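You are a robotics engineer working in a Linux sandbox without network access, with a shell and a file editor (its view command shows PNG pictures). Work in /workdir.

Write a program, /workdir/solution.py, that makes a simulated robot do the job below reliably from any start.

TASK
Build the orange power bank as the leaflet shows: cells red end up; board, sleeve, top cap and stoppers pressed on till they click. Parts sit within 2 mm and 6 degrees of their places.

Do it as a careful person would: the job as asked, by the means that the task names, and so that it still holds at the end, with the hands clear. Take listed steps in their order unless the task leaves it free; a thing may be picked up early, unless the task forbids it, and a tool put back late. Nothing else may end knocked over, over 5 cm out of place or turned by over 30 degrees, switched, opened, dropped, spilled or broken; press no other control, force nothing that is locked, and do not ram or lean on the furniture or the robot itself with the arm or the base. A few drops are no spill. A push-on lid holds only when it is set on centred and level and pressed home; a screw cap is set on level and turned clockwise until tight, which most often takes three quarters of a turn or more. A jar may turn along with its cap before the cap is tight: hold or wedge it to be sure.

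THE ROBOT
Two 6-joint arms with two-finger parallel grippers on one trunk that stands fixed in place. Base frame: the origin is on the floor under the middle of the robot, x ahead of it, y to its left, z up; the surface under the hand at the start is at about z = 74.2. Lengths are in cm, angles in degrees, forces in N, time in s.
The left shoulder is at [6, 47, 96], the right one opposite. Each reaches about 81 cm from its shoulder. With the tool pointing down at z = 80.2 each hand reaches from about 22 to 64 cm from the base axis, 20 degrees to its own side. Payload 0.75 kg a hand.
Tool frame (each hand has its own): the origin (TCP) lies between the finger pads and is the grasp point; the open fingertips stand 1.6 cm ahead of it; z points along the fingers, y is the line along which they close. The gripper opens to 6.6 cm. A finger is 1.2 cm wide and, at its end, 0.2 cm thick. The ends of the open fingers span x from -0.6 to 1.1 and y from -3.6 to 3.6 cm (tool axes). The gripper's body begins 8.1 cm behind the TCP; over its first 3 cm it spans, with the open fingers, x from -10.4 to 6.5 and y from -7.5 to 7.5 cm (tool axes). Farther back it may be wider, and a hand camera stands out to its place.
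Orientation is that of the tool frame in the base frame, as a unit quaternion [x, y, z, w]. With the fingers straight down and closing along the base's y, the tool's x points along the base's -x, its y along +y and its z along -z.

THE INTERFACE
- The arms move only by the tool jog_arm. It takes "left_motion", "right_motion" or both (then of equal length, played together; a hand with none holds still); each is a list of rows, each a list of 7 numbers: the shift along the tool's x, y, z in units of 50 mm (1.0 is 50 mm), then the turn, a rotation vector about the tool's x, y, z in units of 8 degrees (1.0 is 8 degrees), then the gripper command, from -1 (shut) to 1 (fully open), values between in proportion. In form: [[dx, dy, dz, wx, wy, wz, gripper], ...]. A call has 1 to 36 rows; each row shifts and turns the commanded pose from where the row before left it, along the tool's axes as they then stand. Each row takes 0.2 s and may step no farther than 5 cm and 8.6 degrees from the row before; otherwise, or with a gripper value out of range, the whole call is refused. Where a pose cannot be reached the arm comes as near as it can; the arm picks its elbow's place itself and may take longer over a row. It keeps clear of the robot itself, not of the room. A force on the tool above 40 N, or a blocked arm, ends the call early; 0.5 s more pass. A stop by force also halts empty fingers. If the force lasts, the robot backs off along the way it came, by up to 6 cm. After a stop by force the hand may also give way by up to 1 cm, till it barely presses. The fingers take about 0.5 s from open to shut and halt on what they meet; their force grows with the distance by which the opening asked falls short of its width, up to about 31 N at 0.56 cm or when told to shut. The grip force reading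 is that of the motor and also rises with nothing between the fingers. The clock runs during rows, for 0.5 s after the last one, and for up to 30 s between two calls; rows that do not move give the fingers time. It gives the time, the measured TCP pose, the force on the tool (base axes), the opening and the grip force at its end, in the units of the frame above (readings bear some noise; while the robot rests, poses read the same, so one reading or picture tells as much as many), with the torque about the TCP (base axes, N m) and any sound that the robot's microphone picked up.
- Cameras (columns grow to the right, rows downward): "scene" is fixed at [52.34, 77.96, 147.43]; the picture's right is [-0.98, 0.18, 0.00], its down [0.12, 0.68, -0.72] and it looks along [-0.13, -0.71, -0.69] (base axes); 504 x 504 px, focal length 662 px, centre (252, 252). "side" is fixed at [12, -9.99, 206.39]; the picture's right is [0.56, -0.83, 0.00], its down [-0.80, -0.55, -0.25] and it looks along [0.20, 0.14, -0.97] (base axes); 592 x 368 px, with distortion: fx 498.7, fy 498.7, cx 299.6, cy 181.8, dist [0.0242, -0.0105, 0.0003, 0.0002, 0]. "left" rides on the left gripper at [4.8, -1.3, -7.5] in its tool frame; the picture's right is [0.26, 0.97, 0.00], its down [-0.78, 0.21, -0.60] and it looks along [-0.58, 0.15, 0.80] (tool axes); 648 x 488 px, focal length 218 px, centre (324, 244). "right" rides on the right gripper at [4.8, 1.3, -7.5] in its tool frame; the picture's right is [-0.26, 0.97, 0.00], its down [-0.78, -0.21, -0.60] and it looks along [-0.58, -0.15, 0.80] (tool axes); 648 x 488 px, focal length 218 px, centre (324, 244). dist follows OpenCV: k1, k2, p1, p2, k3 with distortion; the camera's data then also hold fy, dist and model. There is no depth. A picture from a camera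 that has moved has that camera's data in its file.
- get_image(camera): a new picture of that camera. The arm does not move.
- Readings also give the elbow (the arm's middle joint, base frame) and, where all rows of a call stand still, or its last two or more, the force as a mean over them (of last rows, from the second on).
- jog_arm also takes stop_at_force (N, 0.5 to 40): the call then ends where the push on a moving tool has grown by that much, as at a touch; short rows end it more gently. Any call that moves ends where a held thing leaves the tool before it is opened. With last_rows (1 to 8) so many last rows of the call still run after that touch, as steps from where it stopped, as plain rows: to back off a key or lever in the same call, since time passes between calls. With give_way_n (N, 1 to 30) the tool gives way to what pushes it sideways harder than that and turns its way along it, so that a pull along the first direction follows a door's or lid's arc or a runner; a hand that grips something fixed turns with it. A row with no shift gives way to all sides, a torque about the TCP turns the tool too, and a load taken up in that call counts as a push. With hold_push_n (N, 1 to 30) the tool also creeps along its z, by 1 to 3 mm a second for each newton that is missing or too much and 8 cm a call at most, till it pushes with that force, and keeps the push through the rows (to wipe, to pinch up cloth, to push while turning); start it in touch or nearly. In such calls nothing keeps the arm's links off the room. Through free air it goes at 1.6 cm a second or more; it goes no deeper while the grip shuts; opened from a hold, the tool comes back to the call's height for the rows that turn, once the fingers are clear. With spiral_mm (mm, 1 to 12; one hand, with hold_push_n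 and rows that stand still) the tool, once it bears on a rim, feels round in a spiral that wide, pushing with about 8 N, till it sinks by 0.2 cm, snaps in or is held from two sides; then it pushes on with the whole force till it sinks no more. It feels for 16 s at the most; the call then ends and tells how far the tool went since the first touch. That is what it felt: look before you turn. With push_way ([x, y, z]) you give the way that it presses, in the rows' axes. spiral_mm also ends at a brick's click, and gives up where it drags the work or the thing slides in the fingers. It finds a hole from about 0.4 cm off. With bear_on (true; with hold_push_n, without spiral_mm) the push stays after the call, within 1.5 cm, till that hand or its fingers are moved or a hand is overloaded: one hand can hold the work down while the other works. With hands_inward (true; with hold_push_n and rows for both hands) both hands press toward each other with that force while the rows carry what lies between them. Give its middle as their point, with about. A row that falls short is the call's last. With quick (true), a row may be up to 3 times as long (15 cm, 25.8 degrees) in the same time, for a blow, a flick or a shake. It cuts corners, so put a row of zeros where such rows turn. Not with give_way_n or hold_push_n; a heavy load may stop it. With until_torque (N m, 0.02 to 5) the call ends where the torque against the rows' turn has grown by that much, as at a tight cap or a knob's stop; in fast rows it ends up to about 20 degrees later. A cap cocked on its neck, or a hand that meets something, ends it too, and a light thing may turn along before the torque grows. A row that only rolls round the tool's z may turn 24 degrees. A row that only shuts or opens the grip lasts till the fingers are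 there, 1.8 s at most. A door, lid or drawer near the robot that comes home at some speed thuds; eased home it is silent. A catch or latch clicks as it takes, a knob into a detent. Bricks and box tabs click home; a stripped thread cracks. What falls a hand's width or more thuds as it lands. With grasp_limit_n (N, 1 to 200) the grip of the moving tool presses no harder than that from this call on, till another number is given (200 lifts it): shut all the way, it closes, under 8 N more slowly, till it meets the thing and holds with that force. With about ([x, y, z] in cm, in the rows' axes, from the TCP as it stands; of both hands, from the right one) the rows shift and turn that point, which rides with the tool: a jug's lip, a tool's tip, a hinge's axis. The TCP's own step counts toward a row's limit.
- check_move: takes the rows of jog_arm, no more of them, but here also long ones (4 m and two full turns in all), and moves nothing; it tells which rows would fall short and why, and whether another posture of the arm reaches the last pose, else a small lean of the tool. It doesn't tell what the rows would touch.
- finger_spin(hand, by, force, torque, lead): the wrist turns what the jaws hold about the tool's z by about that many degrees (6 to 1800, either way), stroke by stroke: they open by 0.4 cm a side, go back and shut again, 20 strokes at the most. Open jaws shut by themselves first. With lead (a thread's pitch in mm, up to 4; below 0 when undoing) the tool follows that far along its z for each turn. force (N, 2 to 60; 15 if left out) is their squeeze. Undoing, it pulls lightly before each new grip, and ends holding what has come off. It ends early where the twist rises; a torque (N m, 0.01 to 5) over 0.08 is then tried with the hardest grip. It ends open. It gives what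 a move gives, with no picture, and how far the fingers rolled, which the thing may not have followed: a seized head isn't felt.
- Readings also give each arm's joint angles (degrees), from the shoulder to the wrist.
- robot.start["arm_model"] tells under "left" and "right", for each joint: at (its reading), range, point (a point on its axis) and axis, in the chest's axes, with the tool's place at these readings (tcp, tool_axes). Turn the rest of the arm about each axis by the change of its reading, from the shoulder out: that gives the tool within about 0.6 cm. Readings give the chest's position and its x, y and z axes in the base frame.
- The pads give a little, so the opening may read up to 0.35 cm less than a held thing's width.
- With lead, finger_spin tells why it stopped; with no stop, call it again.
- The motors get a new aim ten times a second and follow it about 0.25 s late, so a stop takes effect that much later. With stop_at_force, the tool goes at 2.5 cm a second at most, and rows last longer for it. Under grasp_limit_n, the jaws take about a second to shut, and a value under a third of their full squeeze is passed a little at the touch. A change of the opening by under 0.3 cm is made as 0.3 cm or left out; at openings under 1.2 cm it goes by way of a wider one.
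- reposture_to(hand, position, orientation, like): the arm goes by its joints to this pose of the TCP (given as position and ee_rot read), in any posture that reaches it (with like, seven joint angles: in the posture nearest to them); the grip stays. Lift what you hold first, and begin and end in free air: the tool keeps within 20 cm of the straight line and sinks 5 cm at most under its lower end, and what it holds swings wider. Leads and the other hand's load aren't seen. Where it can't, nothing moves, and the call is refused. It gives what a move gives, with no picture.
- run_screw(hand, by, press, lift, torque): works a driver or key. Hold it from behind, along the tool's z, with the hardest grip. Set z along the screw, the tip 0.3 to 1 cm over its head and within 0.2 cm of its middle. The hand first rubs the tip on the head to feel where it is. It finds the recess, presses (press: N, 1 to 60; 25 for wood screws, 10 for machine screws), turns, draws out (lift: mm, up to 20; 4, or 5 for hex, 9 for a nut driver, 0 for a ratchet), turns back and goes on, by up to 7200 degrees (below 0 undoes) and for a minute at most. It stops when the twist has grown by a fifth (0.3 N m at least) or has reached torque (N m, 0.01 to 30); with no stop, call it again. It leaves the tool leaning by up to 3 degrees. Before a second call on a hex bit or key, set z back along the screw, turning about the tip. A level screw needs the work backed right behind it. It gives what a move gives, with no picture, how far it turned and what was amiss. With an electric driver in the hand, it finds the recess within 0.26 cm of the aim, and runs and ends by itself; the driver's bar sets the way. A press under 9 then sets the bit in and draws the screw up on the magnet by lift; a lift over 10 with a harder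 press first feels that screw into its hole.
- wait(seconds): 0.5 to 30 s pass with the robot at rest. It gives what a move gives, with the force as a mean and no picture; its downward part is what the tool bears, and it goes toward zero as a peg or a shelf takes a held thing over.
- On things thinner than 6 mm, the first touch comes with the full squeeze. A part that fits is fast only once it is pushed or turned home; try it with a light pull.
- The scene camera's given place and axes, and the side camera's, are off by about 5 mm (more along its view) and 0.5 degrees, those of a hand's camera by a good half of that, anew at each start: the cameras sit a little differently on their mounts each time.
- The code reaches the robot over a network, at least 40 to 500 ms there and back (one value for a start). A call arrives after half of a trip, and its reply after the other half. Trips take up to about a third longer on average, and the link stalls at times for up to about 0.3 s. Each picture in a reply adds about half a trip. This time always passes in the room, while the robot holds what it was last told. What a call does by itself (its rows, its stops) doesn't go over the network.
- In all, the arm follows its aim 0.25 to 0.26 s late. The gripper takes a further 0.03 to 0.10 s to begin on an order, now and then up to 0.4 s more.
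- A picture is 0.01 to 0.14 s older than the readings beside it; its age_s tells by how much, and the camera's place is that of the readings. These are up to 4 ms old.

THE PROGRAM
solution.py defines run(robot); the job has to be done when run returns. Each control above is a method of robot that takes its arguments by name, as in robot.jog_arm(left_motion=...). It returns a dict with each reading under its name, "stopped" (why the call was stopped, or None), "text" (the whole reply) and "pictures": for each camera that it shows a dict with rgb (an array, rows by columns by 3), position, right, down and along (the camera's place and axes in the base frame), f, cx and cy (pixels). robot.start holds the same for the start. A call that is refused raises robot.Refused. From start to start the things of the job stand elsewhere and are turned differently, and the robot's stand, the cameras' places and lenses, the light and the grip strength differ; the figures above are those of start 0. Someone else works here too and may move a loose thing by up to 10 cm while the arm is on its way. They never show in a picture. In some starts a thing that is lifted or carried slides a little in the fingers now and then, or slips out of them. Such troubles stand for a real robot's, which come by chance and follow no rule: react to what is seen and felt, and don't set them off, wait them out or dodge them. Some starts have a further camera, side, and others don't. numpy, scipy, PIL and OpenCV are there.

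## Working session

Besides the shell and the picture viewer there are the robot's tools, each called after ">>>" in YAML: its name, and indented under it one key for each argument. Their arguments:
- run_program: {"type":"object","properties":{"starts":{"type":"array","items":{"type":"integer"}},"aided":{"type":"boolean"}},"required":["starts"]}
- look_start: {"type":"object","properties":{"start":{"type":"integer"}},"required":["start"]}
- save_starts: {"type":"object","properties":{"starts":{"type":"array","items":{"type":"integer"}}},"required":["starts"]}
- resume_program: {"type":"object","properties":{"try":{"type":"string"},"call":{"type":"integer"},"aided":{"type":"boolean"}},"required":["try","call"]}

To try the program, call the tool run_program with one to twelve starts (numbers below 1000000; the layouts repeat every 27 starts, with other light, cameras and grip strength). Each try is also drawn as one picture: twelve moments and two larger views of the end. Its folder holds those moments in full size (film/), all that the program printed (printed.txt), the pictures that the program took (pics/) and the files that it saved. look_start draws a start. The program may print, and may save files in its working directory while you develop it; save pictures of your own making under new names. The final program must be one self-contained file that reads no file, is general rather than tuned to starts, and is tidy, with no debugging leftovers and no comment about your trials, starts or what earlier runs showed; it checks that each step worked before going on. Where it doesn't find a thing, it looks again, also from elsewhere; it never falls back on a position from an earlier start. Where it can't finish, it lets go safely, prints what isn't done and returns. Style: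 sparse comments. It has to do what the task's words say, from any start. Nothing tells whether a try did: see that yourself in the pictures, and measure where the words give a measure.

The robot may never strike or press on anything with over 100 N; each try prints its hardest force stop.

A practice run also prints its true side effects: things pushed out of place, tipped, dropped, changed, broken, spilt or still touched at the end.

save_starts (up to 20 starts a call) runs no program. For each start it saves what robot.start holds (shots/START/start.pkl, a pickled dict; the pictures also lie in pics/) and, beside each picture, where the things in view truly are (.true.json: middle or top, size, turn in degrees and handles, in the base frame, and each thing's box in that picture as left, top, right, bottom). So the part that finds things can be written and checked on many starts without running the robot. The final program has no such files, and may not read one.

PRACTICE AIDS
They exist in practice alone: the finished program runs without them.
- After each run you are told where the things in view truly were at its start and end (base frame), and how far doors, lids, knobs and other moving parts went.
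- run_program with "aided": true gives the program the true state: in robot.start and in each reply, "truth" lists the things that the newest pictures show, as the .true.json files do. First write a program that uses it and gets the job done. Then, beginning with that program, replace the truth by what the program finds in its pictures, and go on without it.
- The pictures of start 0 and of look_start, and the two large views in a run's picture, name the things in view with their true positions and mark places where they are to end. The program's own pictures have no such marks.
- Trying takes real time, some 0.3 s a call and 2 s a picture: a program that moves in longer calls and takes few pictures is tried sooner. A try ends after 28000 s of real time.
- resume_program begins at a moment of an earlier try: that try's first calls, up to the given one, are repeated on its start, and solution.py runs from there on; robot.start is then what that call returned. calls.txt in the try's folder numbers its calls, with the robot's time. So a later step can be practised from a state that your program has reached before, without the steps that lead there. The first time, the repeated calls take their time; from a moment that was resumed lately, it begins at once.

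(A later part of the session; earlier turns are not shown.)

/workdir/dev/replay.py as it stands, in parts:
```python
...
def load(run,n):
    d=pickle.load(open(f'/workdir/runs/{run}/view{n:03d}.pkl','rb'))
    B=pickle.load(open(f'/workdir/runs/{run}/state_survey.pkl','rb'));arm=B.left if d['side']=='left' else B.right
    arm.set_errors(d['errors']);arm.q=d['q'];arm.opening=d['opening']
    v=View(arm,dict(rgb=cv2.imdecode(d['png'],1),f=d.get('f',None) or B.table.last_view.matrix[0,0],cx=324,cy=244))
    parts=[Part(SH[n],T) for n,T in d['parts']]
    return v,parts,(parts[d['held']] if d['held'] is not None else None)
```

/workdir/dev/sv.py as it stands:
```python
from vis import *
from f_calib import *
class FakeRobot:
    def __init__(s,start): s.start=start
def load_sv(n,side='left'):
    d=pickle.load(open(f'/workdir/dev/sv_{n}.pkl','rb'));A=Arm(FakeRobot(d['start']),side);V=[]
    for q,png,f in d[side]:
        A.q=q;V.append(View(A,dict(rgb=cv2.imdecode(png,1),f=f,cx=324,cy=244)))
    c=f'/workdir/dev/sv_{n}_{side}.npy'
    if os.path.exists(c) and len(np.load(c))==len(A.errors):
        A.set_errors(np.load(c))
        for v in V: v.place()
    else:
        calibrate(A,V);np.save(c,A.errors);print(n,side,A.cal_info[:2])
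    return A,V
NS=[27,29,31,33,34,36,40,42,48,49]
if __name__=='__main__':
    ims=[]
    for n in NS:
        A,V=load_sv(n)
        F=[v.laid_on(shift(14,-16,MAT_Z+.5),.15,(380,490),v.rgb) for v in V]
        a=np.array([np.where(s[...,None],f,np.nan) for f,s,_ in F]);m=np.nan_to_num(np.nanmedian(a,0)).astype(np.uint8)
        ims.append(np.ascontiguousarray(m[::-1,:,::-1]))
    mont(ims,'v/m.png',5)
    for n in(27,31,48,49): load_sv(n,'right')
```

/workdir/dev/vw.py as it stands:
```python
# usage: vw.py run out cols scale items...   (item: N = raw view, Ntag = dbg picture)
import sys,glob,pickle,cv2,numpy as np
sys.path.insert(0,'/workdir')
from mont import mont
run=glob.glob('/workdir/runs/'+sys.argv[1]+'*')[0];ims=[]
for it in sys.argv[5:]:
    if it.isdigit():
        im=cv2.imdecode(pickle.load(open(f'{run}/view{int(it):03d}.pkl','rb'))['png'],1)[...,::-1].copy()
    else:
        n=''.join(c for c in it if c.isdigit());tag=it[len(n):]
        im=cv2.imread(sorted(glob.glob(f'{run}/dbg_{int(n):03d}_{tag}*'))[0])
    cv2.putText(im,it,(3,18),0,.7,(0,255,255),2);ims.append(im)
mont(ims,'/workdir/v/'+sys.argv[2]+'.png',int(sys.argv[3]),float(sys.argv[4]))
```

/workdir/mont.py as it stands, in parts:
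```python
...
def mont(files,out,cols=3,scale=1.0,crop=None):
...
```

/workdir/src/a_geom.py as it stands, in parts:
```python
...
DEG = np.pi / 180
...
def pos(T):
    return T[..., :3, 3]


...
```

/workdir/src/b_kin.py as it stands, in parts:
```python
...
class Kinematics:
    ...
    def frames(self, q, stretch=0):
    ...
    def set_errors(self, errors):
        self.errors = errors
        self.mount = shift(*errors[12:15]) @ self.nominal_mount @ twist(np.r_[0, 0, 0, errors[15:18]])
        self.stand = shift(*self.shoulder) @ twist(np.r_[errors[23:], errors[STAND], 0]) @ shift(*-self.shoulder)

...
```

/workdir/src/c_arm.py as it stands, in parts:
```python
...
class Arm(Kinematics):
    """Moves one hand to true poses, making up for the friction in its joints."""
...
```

View /workdir/start0/pics/000_scene.png

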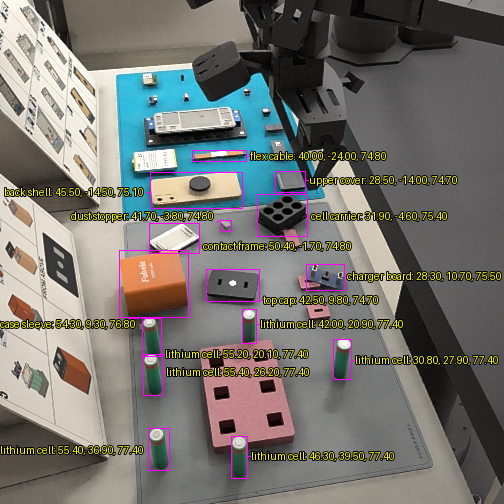

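```bash
cd /workdir && ./lg 027_start0 "== restage carrier" 70; echo ------; ./lg 027_start15 "== cell 6" 40
```

```text
== restage carrier left 13.2 [32.25 -4.76 74.2 ] -> [33.5 34.4 74.2] [0. 0. 1.] lean 6 skew 0
  see carrier #15 [1.37 1.34 0.  ] [0.1 0.1 0.8] 0.11 188
!!  carrier the carrier is not where it was
   at call 31
     hint carrier [37.12 -6.78 75.41] [0. 0. 1.] 0.84 714
#### done 1 call 42 t 104.8
== cell 1 1.8 [55.64 19.98 74.19] lean 12 1.8 0.0
  see cell #20 [-0.    0.03 -0.  ] [0.1 0.1 0. ] 0.83 101
  grip [-0.02  0.05 -0.04] [-0.26 -0.02  0.17] 1.69 30.9
  held cell #21 [-0.04 -0.01 -0.02] [-0.2  0.5 -0. ] 0.86 75
  held cell #22 [-0.07  0.08  0.15] [-0.1  0.1 -0.1] 0.90 74
  stack stack #22 [ 0.   -0.04  0.01] [-0. -0.  0.] 0.83 151
  above [ 0.08 -0.    0.08]
  enter [ 0.14 -0.01  0.51] [-6.4 13.4  3.5]
  held cell #23 [-0.04  0.06  0.07] [ 0.5  0.1 -0.1] 0.91 73
  stack stack #23 [-0.02  0.03 -0.  ] [-0. -0.  0.] 0.85 149
  above [ 0.01 -0.02 -0.07]
  enter [ 0.03 -0.03 -0.03] [-6.5 12.5 -0.1]
  lower [ 0.09 -0.06  0.15] [ 0.9 -0.6  6. ]
  held cell #24 [-0.04  0.05 -0.04] [ 1.2  1.1 -0. ] 0.92 54
  seen [-0.05  0.02  0.11  1.66  1.33  0.2 ]
  stack stack #25 [ 0.14 -0.17 -0.  ] [-0.  -0.  -0.5] 0.83 145
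  placed cell #25 [-0.07  0.09  0.01] [ 0.9  1.1 -1.6] 0.78 84
#### done 2 call 74 t 159.0
== cell 2 4.9 [55.87 26.09 74.2 ] lean 18 1.8 0.0
  see cell #26 [-0.    0.02 -0.  ] [0.2 0.1 0. ] 0.87 108
  grip [-0.03  0.16 -0.02] [-0.11  0.1   0.33] 1.69 30.4
  held cell #27 [-0.01 -0.01  0.  ] [-0.2  0.2  0.1] 0.92 78
  held cell #28 [0.06 0.15 0.16] [ 0.4 -0.  -0. ] 0.34 78
!!  cell 2 the cell is not seen in the fingers
   at call 86
------
== cell 6 5.2 [40.88 -3.69 74.2 ] lean 18 1.8 0.0
  see cell #40 [-0.04  0.04  0.01] [ 0.1  0.1 -0. ] 0.61 108
  grip [ 0.01 -0.04  0.01] [ 0.38 -0.04 -0.19] 1.7 31.9
  held cell #41 [-0.05 -0.02 -0.01] [-0.2  1.1 -0. ] 0.58 80
  held cell #42 [-0.15  0.05  0.04] [-0.3  3.5 -0.2] 0.44 68
!!  cell 6 the cell is not seen in the fingers
   at call 164
  held cell #43 [-0.16  0.04  0.03] [-0.1  3.2 -0.2] 0.43 64
  put [43.4  17.75 74.2 ] [0. 0. 1.]
  held cell #48 [ 0.21 -0.02  1.23] [ 0.8 -1.  -0.1] 0.56 74
  see cell #49 [-0.07 -0.03 -0.01] [ 0.1  0.1 -0. ] 0.79 108
== cell 6 4.2 [43.29 17.64 74.19] lean 12 1.8 0.0
  see cell #50 [ 0.03 -0.    0.01] [-0.1  0.  -0. ] 0.79 67
  grip [-0.01 -0.06  0.11] [ 0.02  0.24 -0.31] 1.7 31.7
  held cell #51 [ 0.01  0.04 -0.03] [ 0.7 -0.3 -0. ] 0.67 50
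  held cell #52 [-0.02  0.01  0.01] [0.1 0.2 0. ] 0.87 51
  stack stack #52 [ 0.05 -0.07  0.01] [ 0.  -0.   0.6] 0.53 429
  above [ 0.01  0.1  -0.08]
  enter [-0.07 -0.01 -0.12] [-6.2  7.1  0.5]
  lower [0.05 0.07 0.88] [ 2.1 -3.1  2.1]
  held cell #53 [-0.03 -0.02  0.02] [-0.3  0.4  0. ] 0.90 40
  seen [-0.13 -0.03  0.91  0.12  0.74 -0.08]
  stack stack #54 [-0.02  0.01  0.01] [-0.  -0.  -0.1] 0.63 364
  placed cell #54 [ 0.02 -0.05  0.3 ] [ 0.3 -0.6 -0. ] 0.84 56
   push 6 [-0.5  0.7 12.2] [-0.01 -0.03 -0.01] 0.39 0
   push 10 [ 2.5 -4.6 19.2] [ 0.03 -0.02 -0.02] 0.39 0
  pushed 0.11 [-0.4 -1.8  2.7] 0
  stack stack #55 [ 0.   -0.03 -0.  ] [-0.   0.  -0.5] 0.71 403
  placed cell #55 [-0.   -0.05  0.  ] [-0.   0.1 -0. ] 0.77 70
#### done 7 call 223 t 402.3
== restage frame left 12.5 [19.85 -1.1  74.17] -> [38.9  19.25 74.2 ] [0. 0. 1.] lean 12 skew 0
  see frame #56 [-0.02  0.02  0.  ] [ 0.2  0.1 -0. ] 0.85 192
  grip [ 0.16  0.04 -0.04] [-0.13  0.2   0.08] 4.58 32.2
  held frame #57 [-0.04  0.02 -0.09] [ 0.5  1.2 -0.2] 0.70 174
  put [38.9  19.25 74.2 ] [0. 0. 1.]
  held frame #58 [ 0.05 -0.11 -0.93] [-14.7 -16.4   1.1] 0.84 175
!!  contact frame the way is out of reach
   at call 243
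```

```bash
cd /workdir && python dev/vw.py 027_start0 a 3 0.9 27held 28held 28 && python dev/vw.py 027_start15 b 3 0.9 41held 42held 48held
```

```text
(no output)
```

View /workdir/v/a.png

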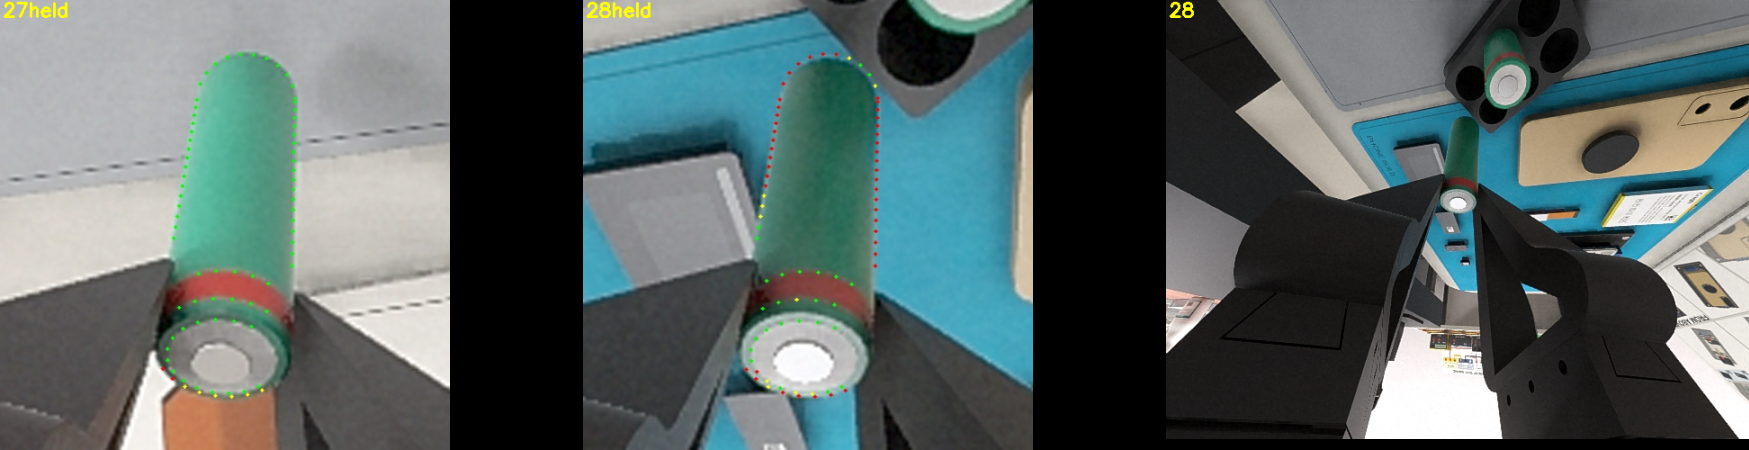

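View /workdir/v/b.png

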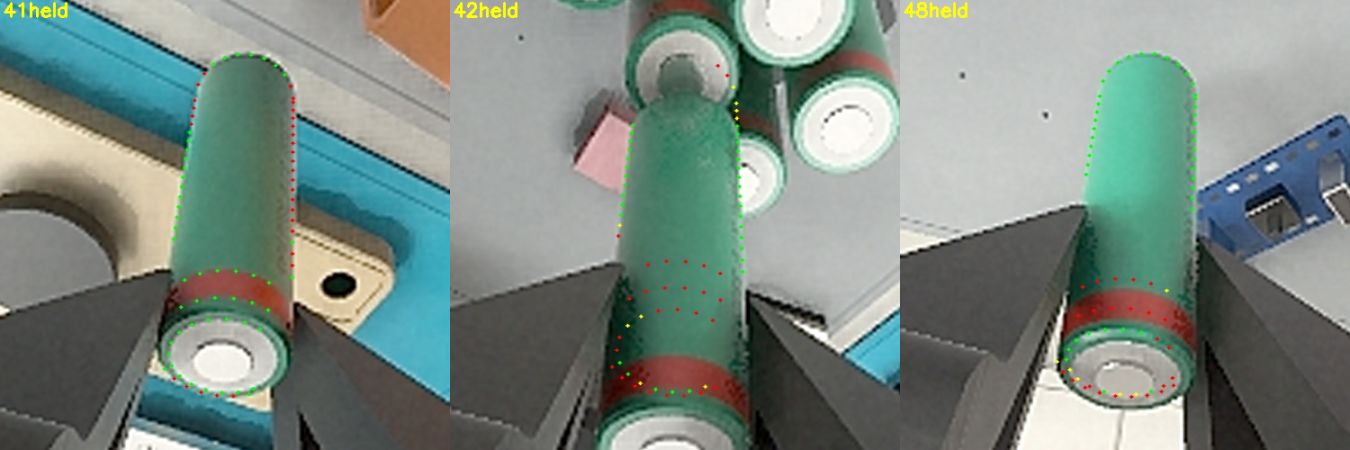

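```bash
cd /workdir && cat dev/plan_test.py; ls shots | tr '\n' ' '; ./lg 027_start10 "== restage" 60
```

```text
from sv import *
from t4 import truth_parts
from j_task import *
import j_task
j_task.note=lambda *a:0
start=pickle.load(open('/workdir/dev/sv_27.pkl','rb'))['start']
TR=pickle.load(open('/workdir/dev/truth.pkl','rb'))
def fix(p,k):
    if p.shape is STOPPER and p.pose[2,2]<.5: p.pose=lying(STOPPER,ON_END,pos(p.middle)[:2],yaw_of(p.pose)+np.pi/2+k*np.pi,pos(p.middle)[2]-.5)
for n in list(map(int,sys.argv[1:])):
  for flip in (0,1):
    B=Builder(FakeRobot(start));tb=B.table;tb.parts=truth_parts(n);t0=time.time()
    if flip:
        for p in tb.parts:
            if p.shape in(SLEEVE,CELL) and p.pose[2,2]<.5: p.pose=p.pose@shift(z=p.shape.size[2])@turn(1,np.pi)
    for p in tb.parts: fix(p,flip);p.checked=True
    m=np.array([pos(p.middle)[:2] for p in tb.parts]);tb.mat=np.array([np.clip((m[:,0].min()+m[:,0].max())/2,36,46),18.])
    lf=[t for t in TR[n%27] if t['name']=='leaflet']
    tb.room=ROBOT+[prism(4,54,0,28,at=(2,0)).moved(shift(max(tb.mat[0]+21.5,m[:,0].max()+5),18,MAT_Z)@turn(1,LEAFLET_LEAN))]
    log=[]
    def restage(part,hand,plan):
        log.append('%s:%s%.0f/l%.0f/s%.0f%s'%(part.shape.name[:3],hand.side[0].upper(),plan.cost,np.arccos(-(part.pose@plan.grasp.pose)[2,2])/DEG,plan.grasp.skew/DEG,'' if plan.goal[2,2]>.7 else '~'));part.pose=plan.goal;part.moves+=1
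    def install(step,part,plan):
        log.append('%s%.0f/%.0f'%(step.shape.name[:2],plan.cost,np.arccos(-plan.grasp.pose[2,2])/DEG));part.pose=tb.stack@seats_of(step)[plan.goal];part.home=True
    B.restage,B.install=restage,install
    try:
        for step in STEPS:
            for _ in range(6):
                if B.advance(step): break
            else: raise Failed('loop '+step.name)
    except Failed as e: log.append('FAILED '+str(e))
    print(n,flip,'%.0fs'%(time.time()-t0),' '.join(log),flush=True)
0 1 10 11 12 13 14 15 16 17 18 19 2 20 21 22 23 24 25 26 27 3 35 4 5 6 7 8 9 == restage carrier left 14.2 [57.03 21.58 74.21] -> [51.95 15.65 74.2 ] [0. 0. 1.] lean 0 skew 0
  see carrier #15 [-0.02 -0.06  0.09] [-0.4  0.3 -0. ] 0.90 189
  grip [ 0.28 -0.1   0.26] [0.15 0.44 0.08] 4.56 31.7
  held carrier #16 [0.02 0.07 0.12] [0.6 0.2 0.2] 0.84 163
  put [51.95 15.65 74.2 ] [0. 0. 1.]
  held carrier #17 [-0.01  0.01  0.02] [0.3 0.3 0. ] 0.80 163
  see carrier #18 [-0.04 -0.01  0.08] [-0.1 -0.1  0. ] 0.83 188
#### done 1 call 50 t 94.0
== cell 1 0.9 [49.47 23.31 74.2 ] lean 6 1.8 0.0
  see cell #19 [ 0.02 -0.    0.02] [-0.2  0.1 -0. ] 0.60 85
  grip [-0.06  0.02  0.03] [-0.    0.09  0.01] 1.69 32.2
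  held cell #20 [-0.11  0.08 -0.03] [ 0.7  0.6 -0. ] 0.51 70
  held cell #21 [ 0.07 -0.01 -0.03] [-0.3 -0.8  0.1] 0.76 69
  stack stack #21 [-0.01  0.05  0.02] [0.  0.  0.1] 0.76 196
  above [-0.01 -0.01  0.05]
  enter [-0.13  0.08 -0.03] [-8.3  7.1 -0.1]
  lower [-0.12 -0.05  0.01] [-0.1  1.2  8. ]
  held cell #22 [-0.18  0.06  0.1 ] [ 0.7  2.1 -0.1] 0.81 53
  seen [-0.43  0.11  0.11  0.87  2.69 -0.14]
  stack stack #23 [-0.04  0.05  0.01] [-0.  -0.  -0.5] 0.83 146
  placed cell #23 [-0.2   0.02  0.  ] [ 0.7  1.9 -0.9] 0.62 79
#### done 2 call 71 t 121.1
== cell 2 1.9 [32.95 10.85 74.19] lean 6 1.8 0.0
  see cell #24 [-0.01  0.02  0.01] [ 0.   0.1 -0. ] 0.50 94
  grip [0.01 0.02 0.05] [ 0.29  0.29 -0.22] 1.71 31.4
  held cell #25 [ 0.02 -0.05 -0.1 ] [-0.1  0.5 -0. ] 0.54 71
  held cell #26 [-0.08  0.04 -0.01] [0.7 1.4 0. ] 0.74 62
  stack stack #26 [-0.02 -0.02  0.02] [ 0. -0.  0.] 0.58 245
  above [ 0.02 -0.   -0.02]
  enter [-0.06 -0.01  0.23] [-10.2   7.6   4.1]
  lower [-0.07  0.06 -0.  ] [ 1.5 -0.7  7.3]
  held cell #27 [-0.   -0.03  0.02] [-0.3  0.  -0. ] 0.71 41
  seen [-0.09 -0.05  0.02  0.1   0.1  -0.12]
  stack stack #28 [-0.02  0.01  0.01] [ 0. -0.  0.] 0.67 234
  placed cell #28 [-0.01 -0.11  0.  ] [-0.9  0.3 -0. ] 0.69 75
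#### done 3 call 94 t 163.9
== cell 3 1.7 [55.41 37.55 74.21] lean 6 1.8 0.0
  see cell #29 [ 0.04 -0.02  0.02] [-0.  0. -0.] 0.73 95
  grip [ 0.03 -0.06  0.04] [-0.21  0.08  0.23] 1.71 31.7
  held cell #30 [-0.06  0.05  0.05] [ 0.8  0.3 -0. ] 0.81 72
  held cell #31 [-0.07  0.04  0.06] [ 0.4  0.7 -0.1] 0.68 72
  stack stack #31 [ 0.04 -0.04  0.01] [ 0.  -0.  -0.1] 0.69 141
  above [ 0.04 -0.02 -0.03]
  enter [-0.05  0.06  0.28] [-8.   3.8  3.5]
  held cell #32 [-0.05  0.03  0.07] [-0.   0.4 -0.1] 0.69 72
  stack stack #32 [-0.   -0.02  0.01] [ 0.  -0.   0.1] 0.67 142
  above [-0.01 -0.01 -0.11]
  enter [ 0.19 -0.2   0.58] [-10.5   7.1   6.4]
  held cell #33 [-0.07  0.06  0.1 ] [ 0.4  0.6 -0.1] 0.71 72
  stack stack #33 [0.03 0.   0.01] [ 0.  -0.  -0.1] 0.71 143
  above [ 0.03 -0.07  0.23]
  enter [ 0.15 -0.15  0.67] [-10.5   6.6   6. ]
  held cell #34 [-0.02 -0.01 -0.02] [ 0.1  0.7 -0.1] 0.66 72
  stack stack #34 [ 0.06 -0.03  0.01] [ 0.  -0.   0.3] 0.69 137
  above [-0.04  0.04  0.02]
  enter [-0.22  0.07 -0.09] [-7.8  4.6  1. ]
  lower [-0.22 -0.06  0.17] [-0.3  0.3  7.1]
  held cell #35 [-0.1   0.06  0.11] [ 0.5  0.7 -0.1] 0.78 56
  seen [-0.34  0.2   0.28  0.79  1.26  0.03]
  stack stack #36 [-0.01 -0.05  0.01] [ 0.  -0.  -0.1] 0.64 284
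```

```bash
cd /workdir && ls dev/ | tr '\n' ' '; echo; cat dev/sv.py; cat dev/d4.py; cat dev/t4.py | head -30; du -sh runs; df -h /workdir | tail -1
```

```text
__pycache__ a1.py an1.py an2.py an3.py an4.py an5.py an6.py an7.py an8.py an9.py cal1.py cov.py d1.py d2.py d3.py d4.py d5.py det_27.pkl det_29.pkl det_31.pkl det_33.pkl det_34.pkl det_36.pkl det_40.pkl det_42.pkl det_48.pkl det_49.pkl dims.py ed.py fing.py gt_27.pkl gt_29.pkl gt_31.pkl gt_33.pkl gt_34.pkl gt_36.pkl gt_40.pkl gt_42.pkl gt_48.pkl gt_49.pkl harness.py kin0.py lagfit.py m2.py meas.py p2.py p3.py p4.py plan_test.py proto.py r1.py r2.py r3.py raw.py reach.py replay.py sfm.py sv.py sv_27.pkl sv_27_left.npy sv_29.pkl sv_29_left.npy sv_31.pkl sv_31_left.npy sv_33.pkl sv_33_left.npy sv_34.pkl sv_34_left.npy sv_36.pkl sv_36_left.npy sv_40.pkl sv_40_left.npy sv_42.pkl sv_42_left.npy sv_48.pkl sv_48_left.npy sv_49.pkl sv_49_left.npy svy.py t1.pkl t1.py t2.py t3.py t4.py t5.py truth.pkl vis.py vw.py 
from vis import *
from f_calib import *
class FakeRobot:
    def __init__(s,start): s.start=start
def load_sv(n,side='left'):
    d=pickle.load(open(f'/workdir/dev/sv_{n}.pkl','rb'));A=Arm(FakeRobot(d['start']),side);V=[]
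    for q,png,f in d[side]:
        A.q=q;V.append(View(A,dict(rgb=cv2.imdecode(png,1),f=f,cx=324,cy=244)))
    c=f'/workdir/dev/sv_{n}_{side}.npy'
    if os.path.exists(c) and len(np.load(c))==len(A.errors):
        A.set_errors(np.load(c))
        for v in V: v.place()
    else:
        calibrate(A,V);np.save(c,A.errors);print(n,side,A.cal_info[:2])
    return A,V
NS=[27,29,31,33,34,36,40,42,48,49]
if __name__=='__main__':
    ims=[]
    for n in NS:
        A,V=load_sv(n)
        F=[v.laid_on(shift(14,-16,MAT_Z+.5),.15,(380,490),v.rgb) for v in V]
        a=np.array([np.where(s[...,None],f,np.nan) for f,s,_ in F]);m=np.nan_to_num(np.nanmedian(a,0)).astype(np.uint8)
        ims.append(np.ascontiguousarray(m[::-1,:,::-1]))
    mont(ims,'v/m.png',5)
    for n in(27,31,48,49): load_sv(n,'right')
from sv import *
from i_table import *
import i_table
from t4 import truth_parts
log=[];i_table.note=lambda *a:log.append(' '.join(map(str,a)))
def detect(n,side='left'):
    A,V=load_sv(n,side);tb=Table();t=[time.time()];log.clear()
    tb.find_room(V);t.append(time.time())
    for s in (SLEEVE,CELL,CARRIER,CAP): tb.find(s,V)
    t.append(time.time());recalibrate(A,V,tb.parts);tb.levelled=True;[tb.find(s,V) for s in (SLEEVE,CELL,CARRIER,CAP,FRAME)];tb.find(BOARD,V);tb.find_foams(V);t.append(time.time());tb.find(STOPPER,V);t.append(time.time())
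    return A,V,tb,np.diff(t)
if __name__=='__main__':
  ims=[]
  for n in list(map(int,sys.argv[1:])) or NS:
    A,V,tb,t=detect(n);T=truth_parts(n);pickle.dump((A.errors,tb.mat,tb.grey,tb.room,tb.foams,[(p.shape.name,p.pose) for p in tb.parts]),open(f'dev/det_{n}.pkl','wb'))
    M=[(p,min([q for q in tb.parts if q.shape is p.shape] or tb.parts,key=lambda q:norm(pos(q.middle)-pos(p.middle)))) for p in T]
    d=np.array([pos(q.middle)-pos(p.middle) for p,q in M]);d0=np.median(d,0);bad=[]
    for (p,q),e in zip(M,d-d0):
        a=np.arccos(np.clip(p.pose[:3,2]@q.pose[:3,2],-1,1))/DEG;b=np.arccos(min(abs(p.pose[:3,0]@q.pose[:3,0]),1))/DEG*(p.shape is not CELL)
        if norm(e)>.8 or max(a,b)>7 or q.shape is not p.shape: bad.append((p.shape.name,e,int(a),int(b)))
    print(n,len(tb.parts),'mat',tb.mat,'leaflet',pos(tb.room[3].pose),'t',t,'off',d0,'foams',len(tb.foams),bad)
    if len(sys.argv)>1: print('\n'.join(log))
    else: print('   ',' '.join(l.split()[1][:2]+l.split()[-2][1:] for l in log))
    c=chart(V,[v.rgb.astype(np.float32) for v in V],MAT_Z+.5).astype(np.uint8)[...,::-1].copy()
    for s in tb.solids()+[prism(*MAT_SIZE,0,1,at=tb.mat)]:
        cv2.polylines(c,[cv2.convexHull(((s.corners[:,:2]-CORNER)/SCALE).astype(np.int32))],True,(0,255,255),1)
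    ims.append(c[::-1].copy())
  mont(ims,'v/m.png',5,.95)
from vis import *
from harness import *
from g_plan import *
def truth_parts(layout):
    P=[Part(NAMES[t['name']],tr_pose(t,NAMES[t['name']])) for t in pickle.load(open('/workdir/dev/truth.pkl','rb'))[layout%27] if t['name'] in NAMES]
    return P
def aided_parts(L,V,layout):
    P=truth_parts(layout);T0=[p.middle for p in P]
    big=[p for p in P if p.shape in(CARRIER,SLEEVE,CAP)]
    d=[]
    for p in big:
        T=p.pose
        for sl in(1.2,.5): T=fit(p.shape,T,V,[1,1,1,.03,.03,.05],slack=sl).pose
        d.append(gap(p.middle,T@shift(*p.shape.middle))[:3])
    d=np.median(d,0)
    for p in P: p.pose=shift(*d)@p.pose
    for p in P:
        for sl in(.6,.3): p.pose=fit(p.shape,p.pose,V,[.5,.5,.2,.1,.1,.1],solids_of(P,p),sl).pose
    recalibrate(L,V,P)
    return P,T0
if __name__=='__main__':
    L,R,V,_,n=pickle.load(open(f'runs/{sys.argv[1]}/survey.pkl','rb'));L.set_errors(np.r_[L.errors,0][:19]);U=np.r_[[DEG]*12,1,1,1,[DEG]*3,1]
    np.set_printoptions(precision=2)
    print(L.errors/U);t=time.time()
    P,T0=aided_parts(L,V,int(sys.argv[1].split('start')[1]));print(L.errors/U,time.time()-t);t=time.time()
    recalibrate(L,V,P);print(L.errors/U,time.time()-t);print(np.sqrt(np.diag(np.linalg.inv(L.cal_H)))/U)
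    for p,T in zip(P,T0):
        f=fit(p.shape,p.pose,V,[.5,.5,.5,.1,.1,.1],solids_of(P,p));g=gap(T,f.pose@shift(*p.shape.middle));print(p.shape.name,g[:3],g[3:]/DEG,'%.2f'%f.support,f.count)
1.7G	runs
/dev/vda        252G  3.6G   78G   5% /
```

```bash
cd /workdir && W=260 ./lg 027_start2 "== restage cell" 75; cat runs/027_start2/printed.txt | tail; ls runs/027_start2 | grep -v -E "view|dbg"
```

```text
== restage cell left 13.8 [49.38 47.26 75.1 ] -> [43.4   7.25 74.2 ] [0. 0. 1.] lean 42 skew 0
   TEXT the left forearm leant on something, up to 14 N
  see cell #42 [-0.01  0.18 -0.02] [-0.2  0.   0.7] 0.81 104
   TEXT the left forearm leant on something, up to 8 N
   TEXT the left forearm leant on something, up to 12 N
   TEXT the left forearm leant on something, up to 15 N
   TEXT the left forearm leant on something, up to 12 N
   TEXT the left forearm leant on something, up to 16 N
   TEXT the left forearm leant on something, up to 16 N
  grip [ 0.09 -0.15  0.03] [ 0.1   0.16 -0.15] 1.69 32.7
   TEXT the left forearm leant on something, up to 14 N
  held cell #43 [-0.02  0.02 -0.06] [ 0.   0.  -0.3] 0.90 51
  put [43.4   7.25 74.2 ] [0. 0. 1.]
   TEXT the left forearm leant on something, up to 6 N
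  held cell #44 [ 0.02 -0.   -0.04] [0.1 0.1 0. ] 0.80 51
  see cell #45 [-0.01 -0.02 -0.  ] [ 0. -0. -0.] 0.83 99
== cell 6 4.5 [43.51  7.17 74.2 ] lean 6 1.8 0.0
  see cell #46 [-0.02  0.04  0.  ] [0.1 0.1 0. ] 0.76 93
  grip [-0.16  0.02  0.07] [ 0.21  0.1  -0.08] 1.69 33.3
  held cell #47 [0.01 0.04 0.02] [ 0.6 -0.9  0. ] 0.80 66
   TEXT stopped in row 6 (left hand): the held thing left the tool
!!  cell 6 the arm was stopped on its way
   at call 213
     hint cell [46.8   9.76 77.36] [-0.01 -0.    1.  ] 0.75 381
== cell 6 4.5 [46.78  9.76 74.11] lean 6 1.8 0.0
  see cell #53 [-0.01 -0.02  0.01] [ 0.1 -0.2 -0. ] 0.77 91
  grip [-0.09 -0.05  0.1 ] [ 0.33  0.2  -0.04] 1.69 32.6
  held cell #54 [-0.02  0.08  0.09] [ 0.7 -1.  -0.1] 0.79 64
  held cell #55 [ 0. -0. -0.] [-0.  -0.  -0.1] 0.76 63
  stack stack #55 [ 0.03 -0.02  0.02] [ 0.   0.  -0.6] 0.62 401
  above [ 0.07 -0.03  0.22]
  enter [ 0.12 -0.03  0.31] [-9.5  5.2  1.4]
  held cell #56 [-0.03 -0.    0.01] [-0.1  0.6 -0.1] 0.78 64
  stack stack #56 [-0.   -0.01  0.02] [0. 0. 0.] 0.64 398
  above [0.01 0.03 0.02]
  enter [0.   0.02 0.14] [-8.6  3.3  0.9]
  lower [ 0.07 -0.03  1.32] [ 0.3 -0.8  2.2]
  held cell #57 [-0.09  0.05  0.03] [ 0.9  1.4 -0.1] 0.81 49
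  seen [-0.1   0.08  1.35  0.88  1.44  0.51]
  stack stack #58 [0.03 0.03 0.01] [-0.  -0.   0.1] 0.65 420
  placed cell #58 [-0.17  0.06  0.3 ] [1.1 1.5 0.1] 0.79 72
   push 6 [ 5.3 -2.  14. ] [ 0.06 -0.   -0.03] 0.38 0
   push 8 [-0.7  0.  13.3] [ 0.06 -0.   -0.04] 0.37 0
   push 11 [ 5.3 -2.7 17.3] [ 0.07 -0.   -0.05] 0.36 0
  pushed 0.16 [-4.6  3.2 -1.4] 0
  stack stack #59 [ 0.02 -0.04  0.01] [ 0.  -0.  -0.1] 0.64 411
  placed cell #59 [ 0.03 -0.09  0.  ] [-0.6 -0.1  0.2] 0.77 70
#### done 7 call 272 t 485.9
== contact frame 2.8 [33.28 27.04 74.2 ] lean 6 4.7 0.0
  see frame #60 [ 0.05 -0.03  0.04] [ 0.3 -0.1  0. ] 0.89 192
  grip [ 0.08 -0.03  0.19] [0.27 0.39 0.05] 4.6 32.9
  held frame #61 [-0.02  0.04 -0.05] [ 0.9 -0.4  0.2] 0.75 173
   TEXT stopped in row 14 (left hand): the held thing left the tool
!!  contact frame the arm was stopped on its way
   at call 283
too many failures
END calls 283 t 504.5 cpu 83
calls.txt
film
film.png
log.txt
pics
printed.txt
solution.py
```

```bash
cd /workdir && ls runs/027_start2/film; cat > dev/q1.py <<'E'
from sv import *
from j_task import *
d=pickle.load(open('runs/027_start2/view042.pkl','rb'))
start=pickle.load(open('/workdir/dev/sv_27.pkl','rb'))['start']
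A=Arm(FakeRobot(start),'left');A.set_errors(d['errors']);print(d['q']/DEG,A.links,A.hand,A.limits/DEG)
for F in A.frames(d['q']): print(pos(F),F[:3,2])
for n,p in d['parts']: print(n,pos(p))
E
cd /workdir && PYTHONPATH=dev python dev/q1.py; python dev/vw.py 027_start2 a 2 1 42 43
```

```text
00_0s.png
01_18s.png
02_45s.png
03_85s.png
04_122s.png
05_146s.png
06_191s.png
07_232s.png
08_291s.png
09_341s.png
10_443s.png
11_505s.pngTraceback (most recent call last):
  File "/workdir/dev/q1.py", line 1, in <module>
    from sv import *
  File "/workdir/dev/sv.py", line 1, in <module>
    from vis import *
  File "/workdir/dev/vis.py", line 3, in <module>
    from e_vision import *
  File "/workdir/src/e_vision.py", line 1, in <module>
    from d_shapes import *  #DEV
    ^^^^^^^^^^^^^^^^^^^^^^
  File "/workdir/src/d_shapes.py", line 1, in <module>
    from c_arm import *  #DEV
    ^^^^^^^^^^^^^^^^^^^
  File "/workdir/src/c_arm.py", line 1, in <module>
    from b_kin import *  #DEV
    ^^^^^^^^^^^^^^^^^^^
  File "/workdir/src/b_kin.py", line 1, in <module>
    from a_geom import *  #DEV
    ^^^^^^^^^^^^^^^^^^^^
  File "/workdir/src/a_geom.py", line 11, in <module>
    import cv2
ModuleNotFoundError: No module named 'cv2'
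```

View /workdir/v/a.png

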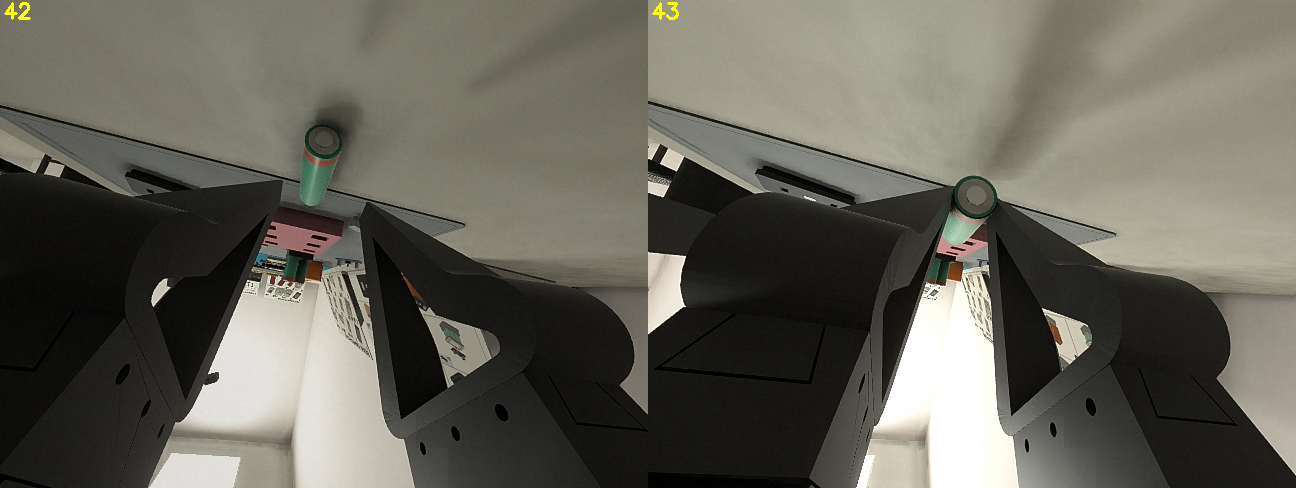

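```bash
cd /workdir && python dev/q1.py; python - <<'E'
import sys; sys.path.insert(0,'/workdir')
from mont import mont
import cv2
mont([cv2.imread('runs/027_start2/film/'+f) for f in ('09_341s.png','08_291s.png')],'v/a.png',2,1)
E
```

```text
[ -25.45   44.71   84.39   35.52   75.18 -131.99] [30.58 30.  ] 19.972636280671612 [[-175.  175.]
 [-104.   70.]
 [   2.  178.]
 [-175.  175.]
 [-105.  126.]
 [-175.  175.]]
[ 6. 47. 96.] [0. 0. 1.]
[ 6. 47. 96.] [0.75 0.36 0.56]
[ 28.88  57.89 113.13] [ 0.7   0.33 -0.63]
[49.9  67.89 94.21] [ 0.7   0.33 -0.63]
[49.9  67.89 94.21] [-0.03 -0.64 -0.77]
[49.35 55.21 78.79] [-0.03 -0.64 -0.77]
sleeve [58.28  1.66 76.81]
cell [51.53 19.45 74.68]
cell [49.49 21.8  74.68]
cell [51.37 17.25 74.68]
cell [49.18 17.41 74.68]
cell [49.33 19.6  74.68]
cell [49.38 47.26 75.1 ]
carrier [50.43 19.53 74.2 ]
cap [35.71 38.92 74.2 ]
frame [33.28 27.04 74.2 ]
board [61.55 16.17 74.24]
stopper [54.6  43.11 74.23]
stopper [43.25 19.88 74.2 ]
```

View /workdir/v/a.png

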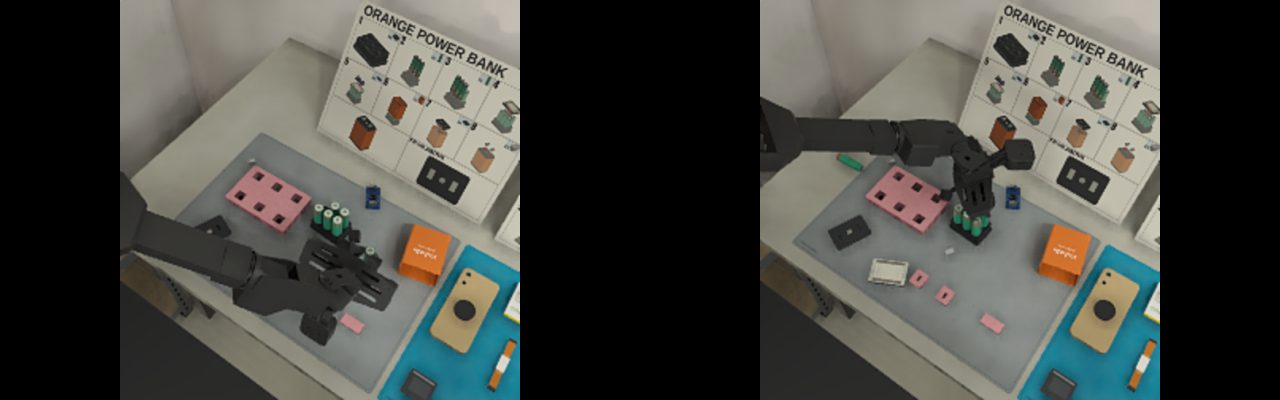

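```bash
cd /workdir && grep -E "hint stopper" runs/027_start*/log.txt | cut -c10-120 | head -60; python - <<'E'
import pickle,numpy as np
T=pickle.load(open('/workdir/dev/truth.pkl','rb'))
for n in (0,10,14,15,2,7): print(n,[np.round(t['centre'],1) for t in T[n] if t['name']=='dust stopper'])
E
```

```text
start0/log.txt:     hint stopper [42.09 -4.05 74.77] [0.   0.01 1.  ] 0.80 158
start0/log.txt:     hint stopper [56.44 15.93 74.82] [ 0.05 -0.07  1.  ] 0.77 132
start10/log.txt:     hint stopper [45.91 11.66 74.77] [ 0.   -0.02  1.  ] 0.80 134
start10/log.txt:     hint stopper [50.09 39.16 74.86] [ 0.07 -0.03  1.  ] 0.85 167
start14/log.txt:     hint stopper [27.84  5.86 74.68] [ 0.05 -0.    1.  ] 0.81 166
start14/log.txt:     hint stopper [15.91 48.38 74.66] [0.05 0.01 1.  ] 0.55 46
start14/log.txt:     hint stopper [25.08 33.41 74.81] [-0.03 -0.02  1.  ] 0.81 163
start15/log.txt:     hint stopper [41.2  20.51 74.69] [ 0.12 -0.07  0.99] 0.57 195
start15/log.txt:     hint stopper [32.53 26.14 74.8 ] [0.06 0.01 1.  ] 0.86 140
start15/log.txt:     hint stopper [19.66 47.52 74.44] [-1.    0.02  0.03] 0.46 62
start15/log.txt:     hint stopper [18.73 42.33 74.45] [-0.01 -0.    1.  ] 0.56 174
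start15/log.txt:     hint stopper [18.53  1.75 74.59] [-0.99  0.   -0.11] 0.64 159
start15/log.txt:     hint stopper [51.98  8.26 74.73] [-1.    0.04 -0.09] 0.52 166
start15/log.txt:     hint stopper [42.74 -3.93 74.63] [-1.   -0.01 -0.  ] 0.60 101
start15/log.txt:     hint stopper [52.44 33.32 74.73] [ 0.03 -0.04 -1.  ] 0.41 114
start2/log.txt:     hint stopper [54.58 43.08 74.83] [0.06 0.   1.  ] 0.86 175
start2/log.txt:     hint stopper [43.23 19.86 74.79] [ 0.06 -0.01  1.  ] 0.79 173
start7/log.txt:     hint stopper [59.26  6.22 74.61] [-0.06  0.    1.  ] 0.68 167
start7/log.txt:     hint stopper [46.85  6.01 74.76] [-0.  0.  1.] 0.80 162
start7/log.txt:     hint stopper [23.78 38.41 74.71] [-0.99  0.04  0.1 ] 0.53 180
start7/log.txt:     hint stopper [35.68 42.06 74.31] [-1.   -0.01  0.03] 0.59 85
start7/log.txt:     hint stopper [58.29 39.05 74.75] [-1.    0.01  0.07] 0.53 136
start7/log.txt:     hint stopper [19.42 18.97 74.56] [ 0.07  0.05 -1.  ] 0.35 136
start7/log.txt:     hint stopper [17.41 36.78 74.62] [ 0.15  0.08 -0.99] 0.38 73
start7/log.txt:     hint stopper [57.48 23.94 74.8 ] [-0.16 -0.01  0.99] 0.45 132
start7/log.txt:     hint stopper [46.86  6.03 74.79] [0.05 0.01 1.  ] 0.81 244
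start7/log.txt:     hint stopper [59.35  6.04 74.47] [-1.    0.02  0.07] 0.68 200
0 [array([41.7, -3.8, 74.8]), array([56. , 16.1, 74.8])]
10 [array([50.3, 40. , 74.8]), array([46.7, 12.7, 74.8])]
14 [array([26.1, 33.3, 74.8]), array([28.8,  5.8, 74.8])]
15 [array([41.3, 20.5, 74.8]), array([33.1, 26.8, 74.8])]
2 [array([54.9, 43.8, 74.8]), array([43.8, 20.5, 74.8])]
7 [array([46.9,  6. , 74.8]), array([59.4,  6. , 74.5])]
```

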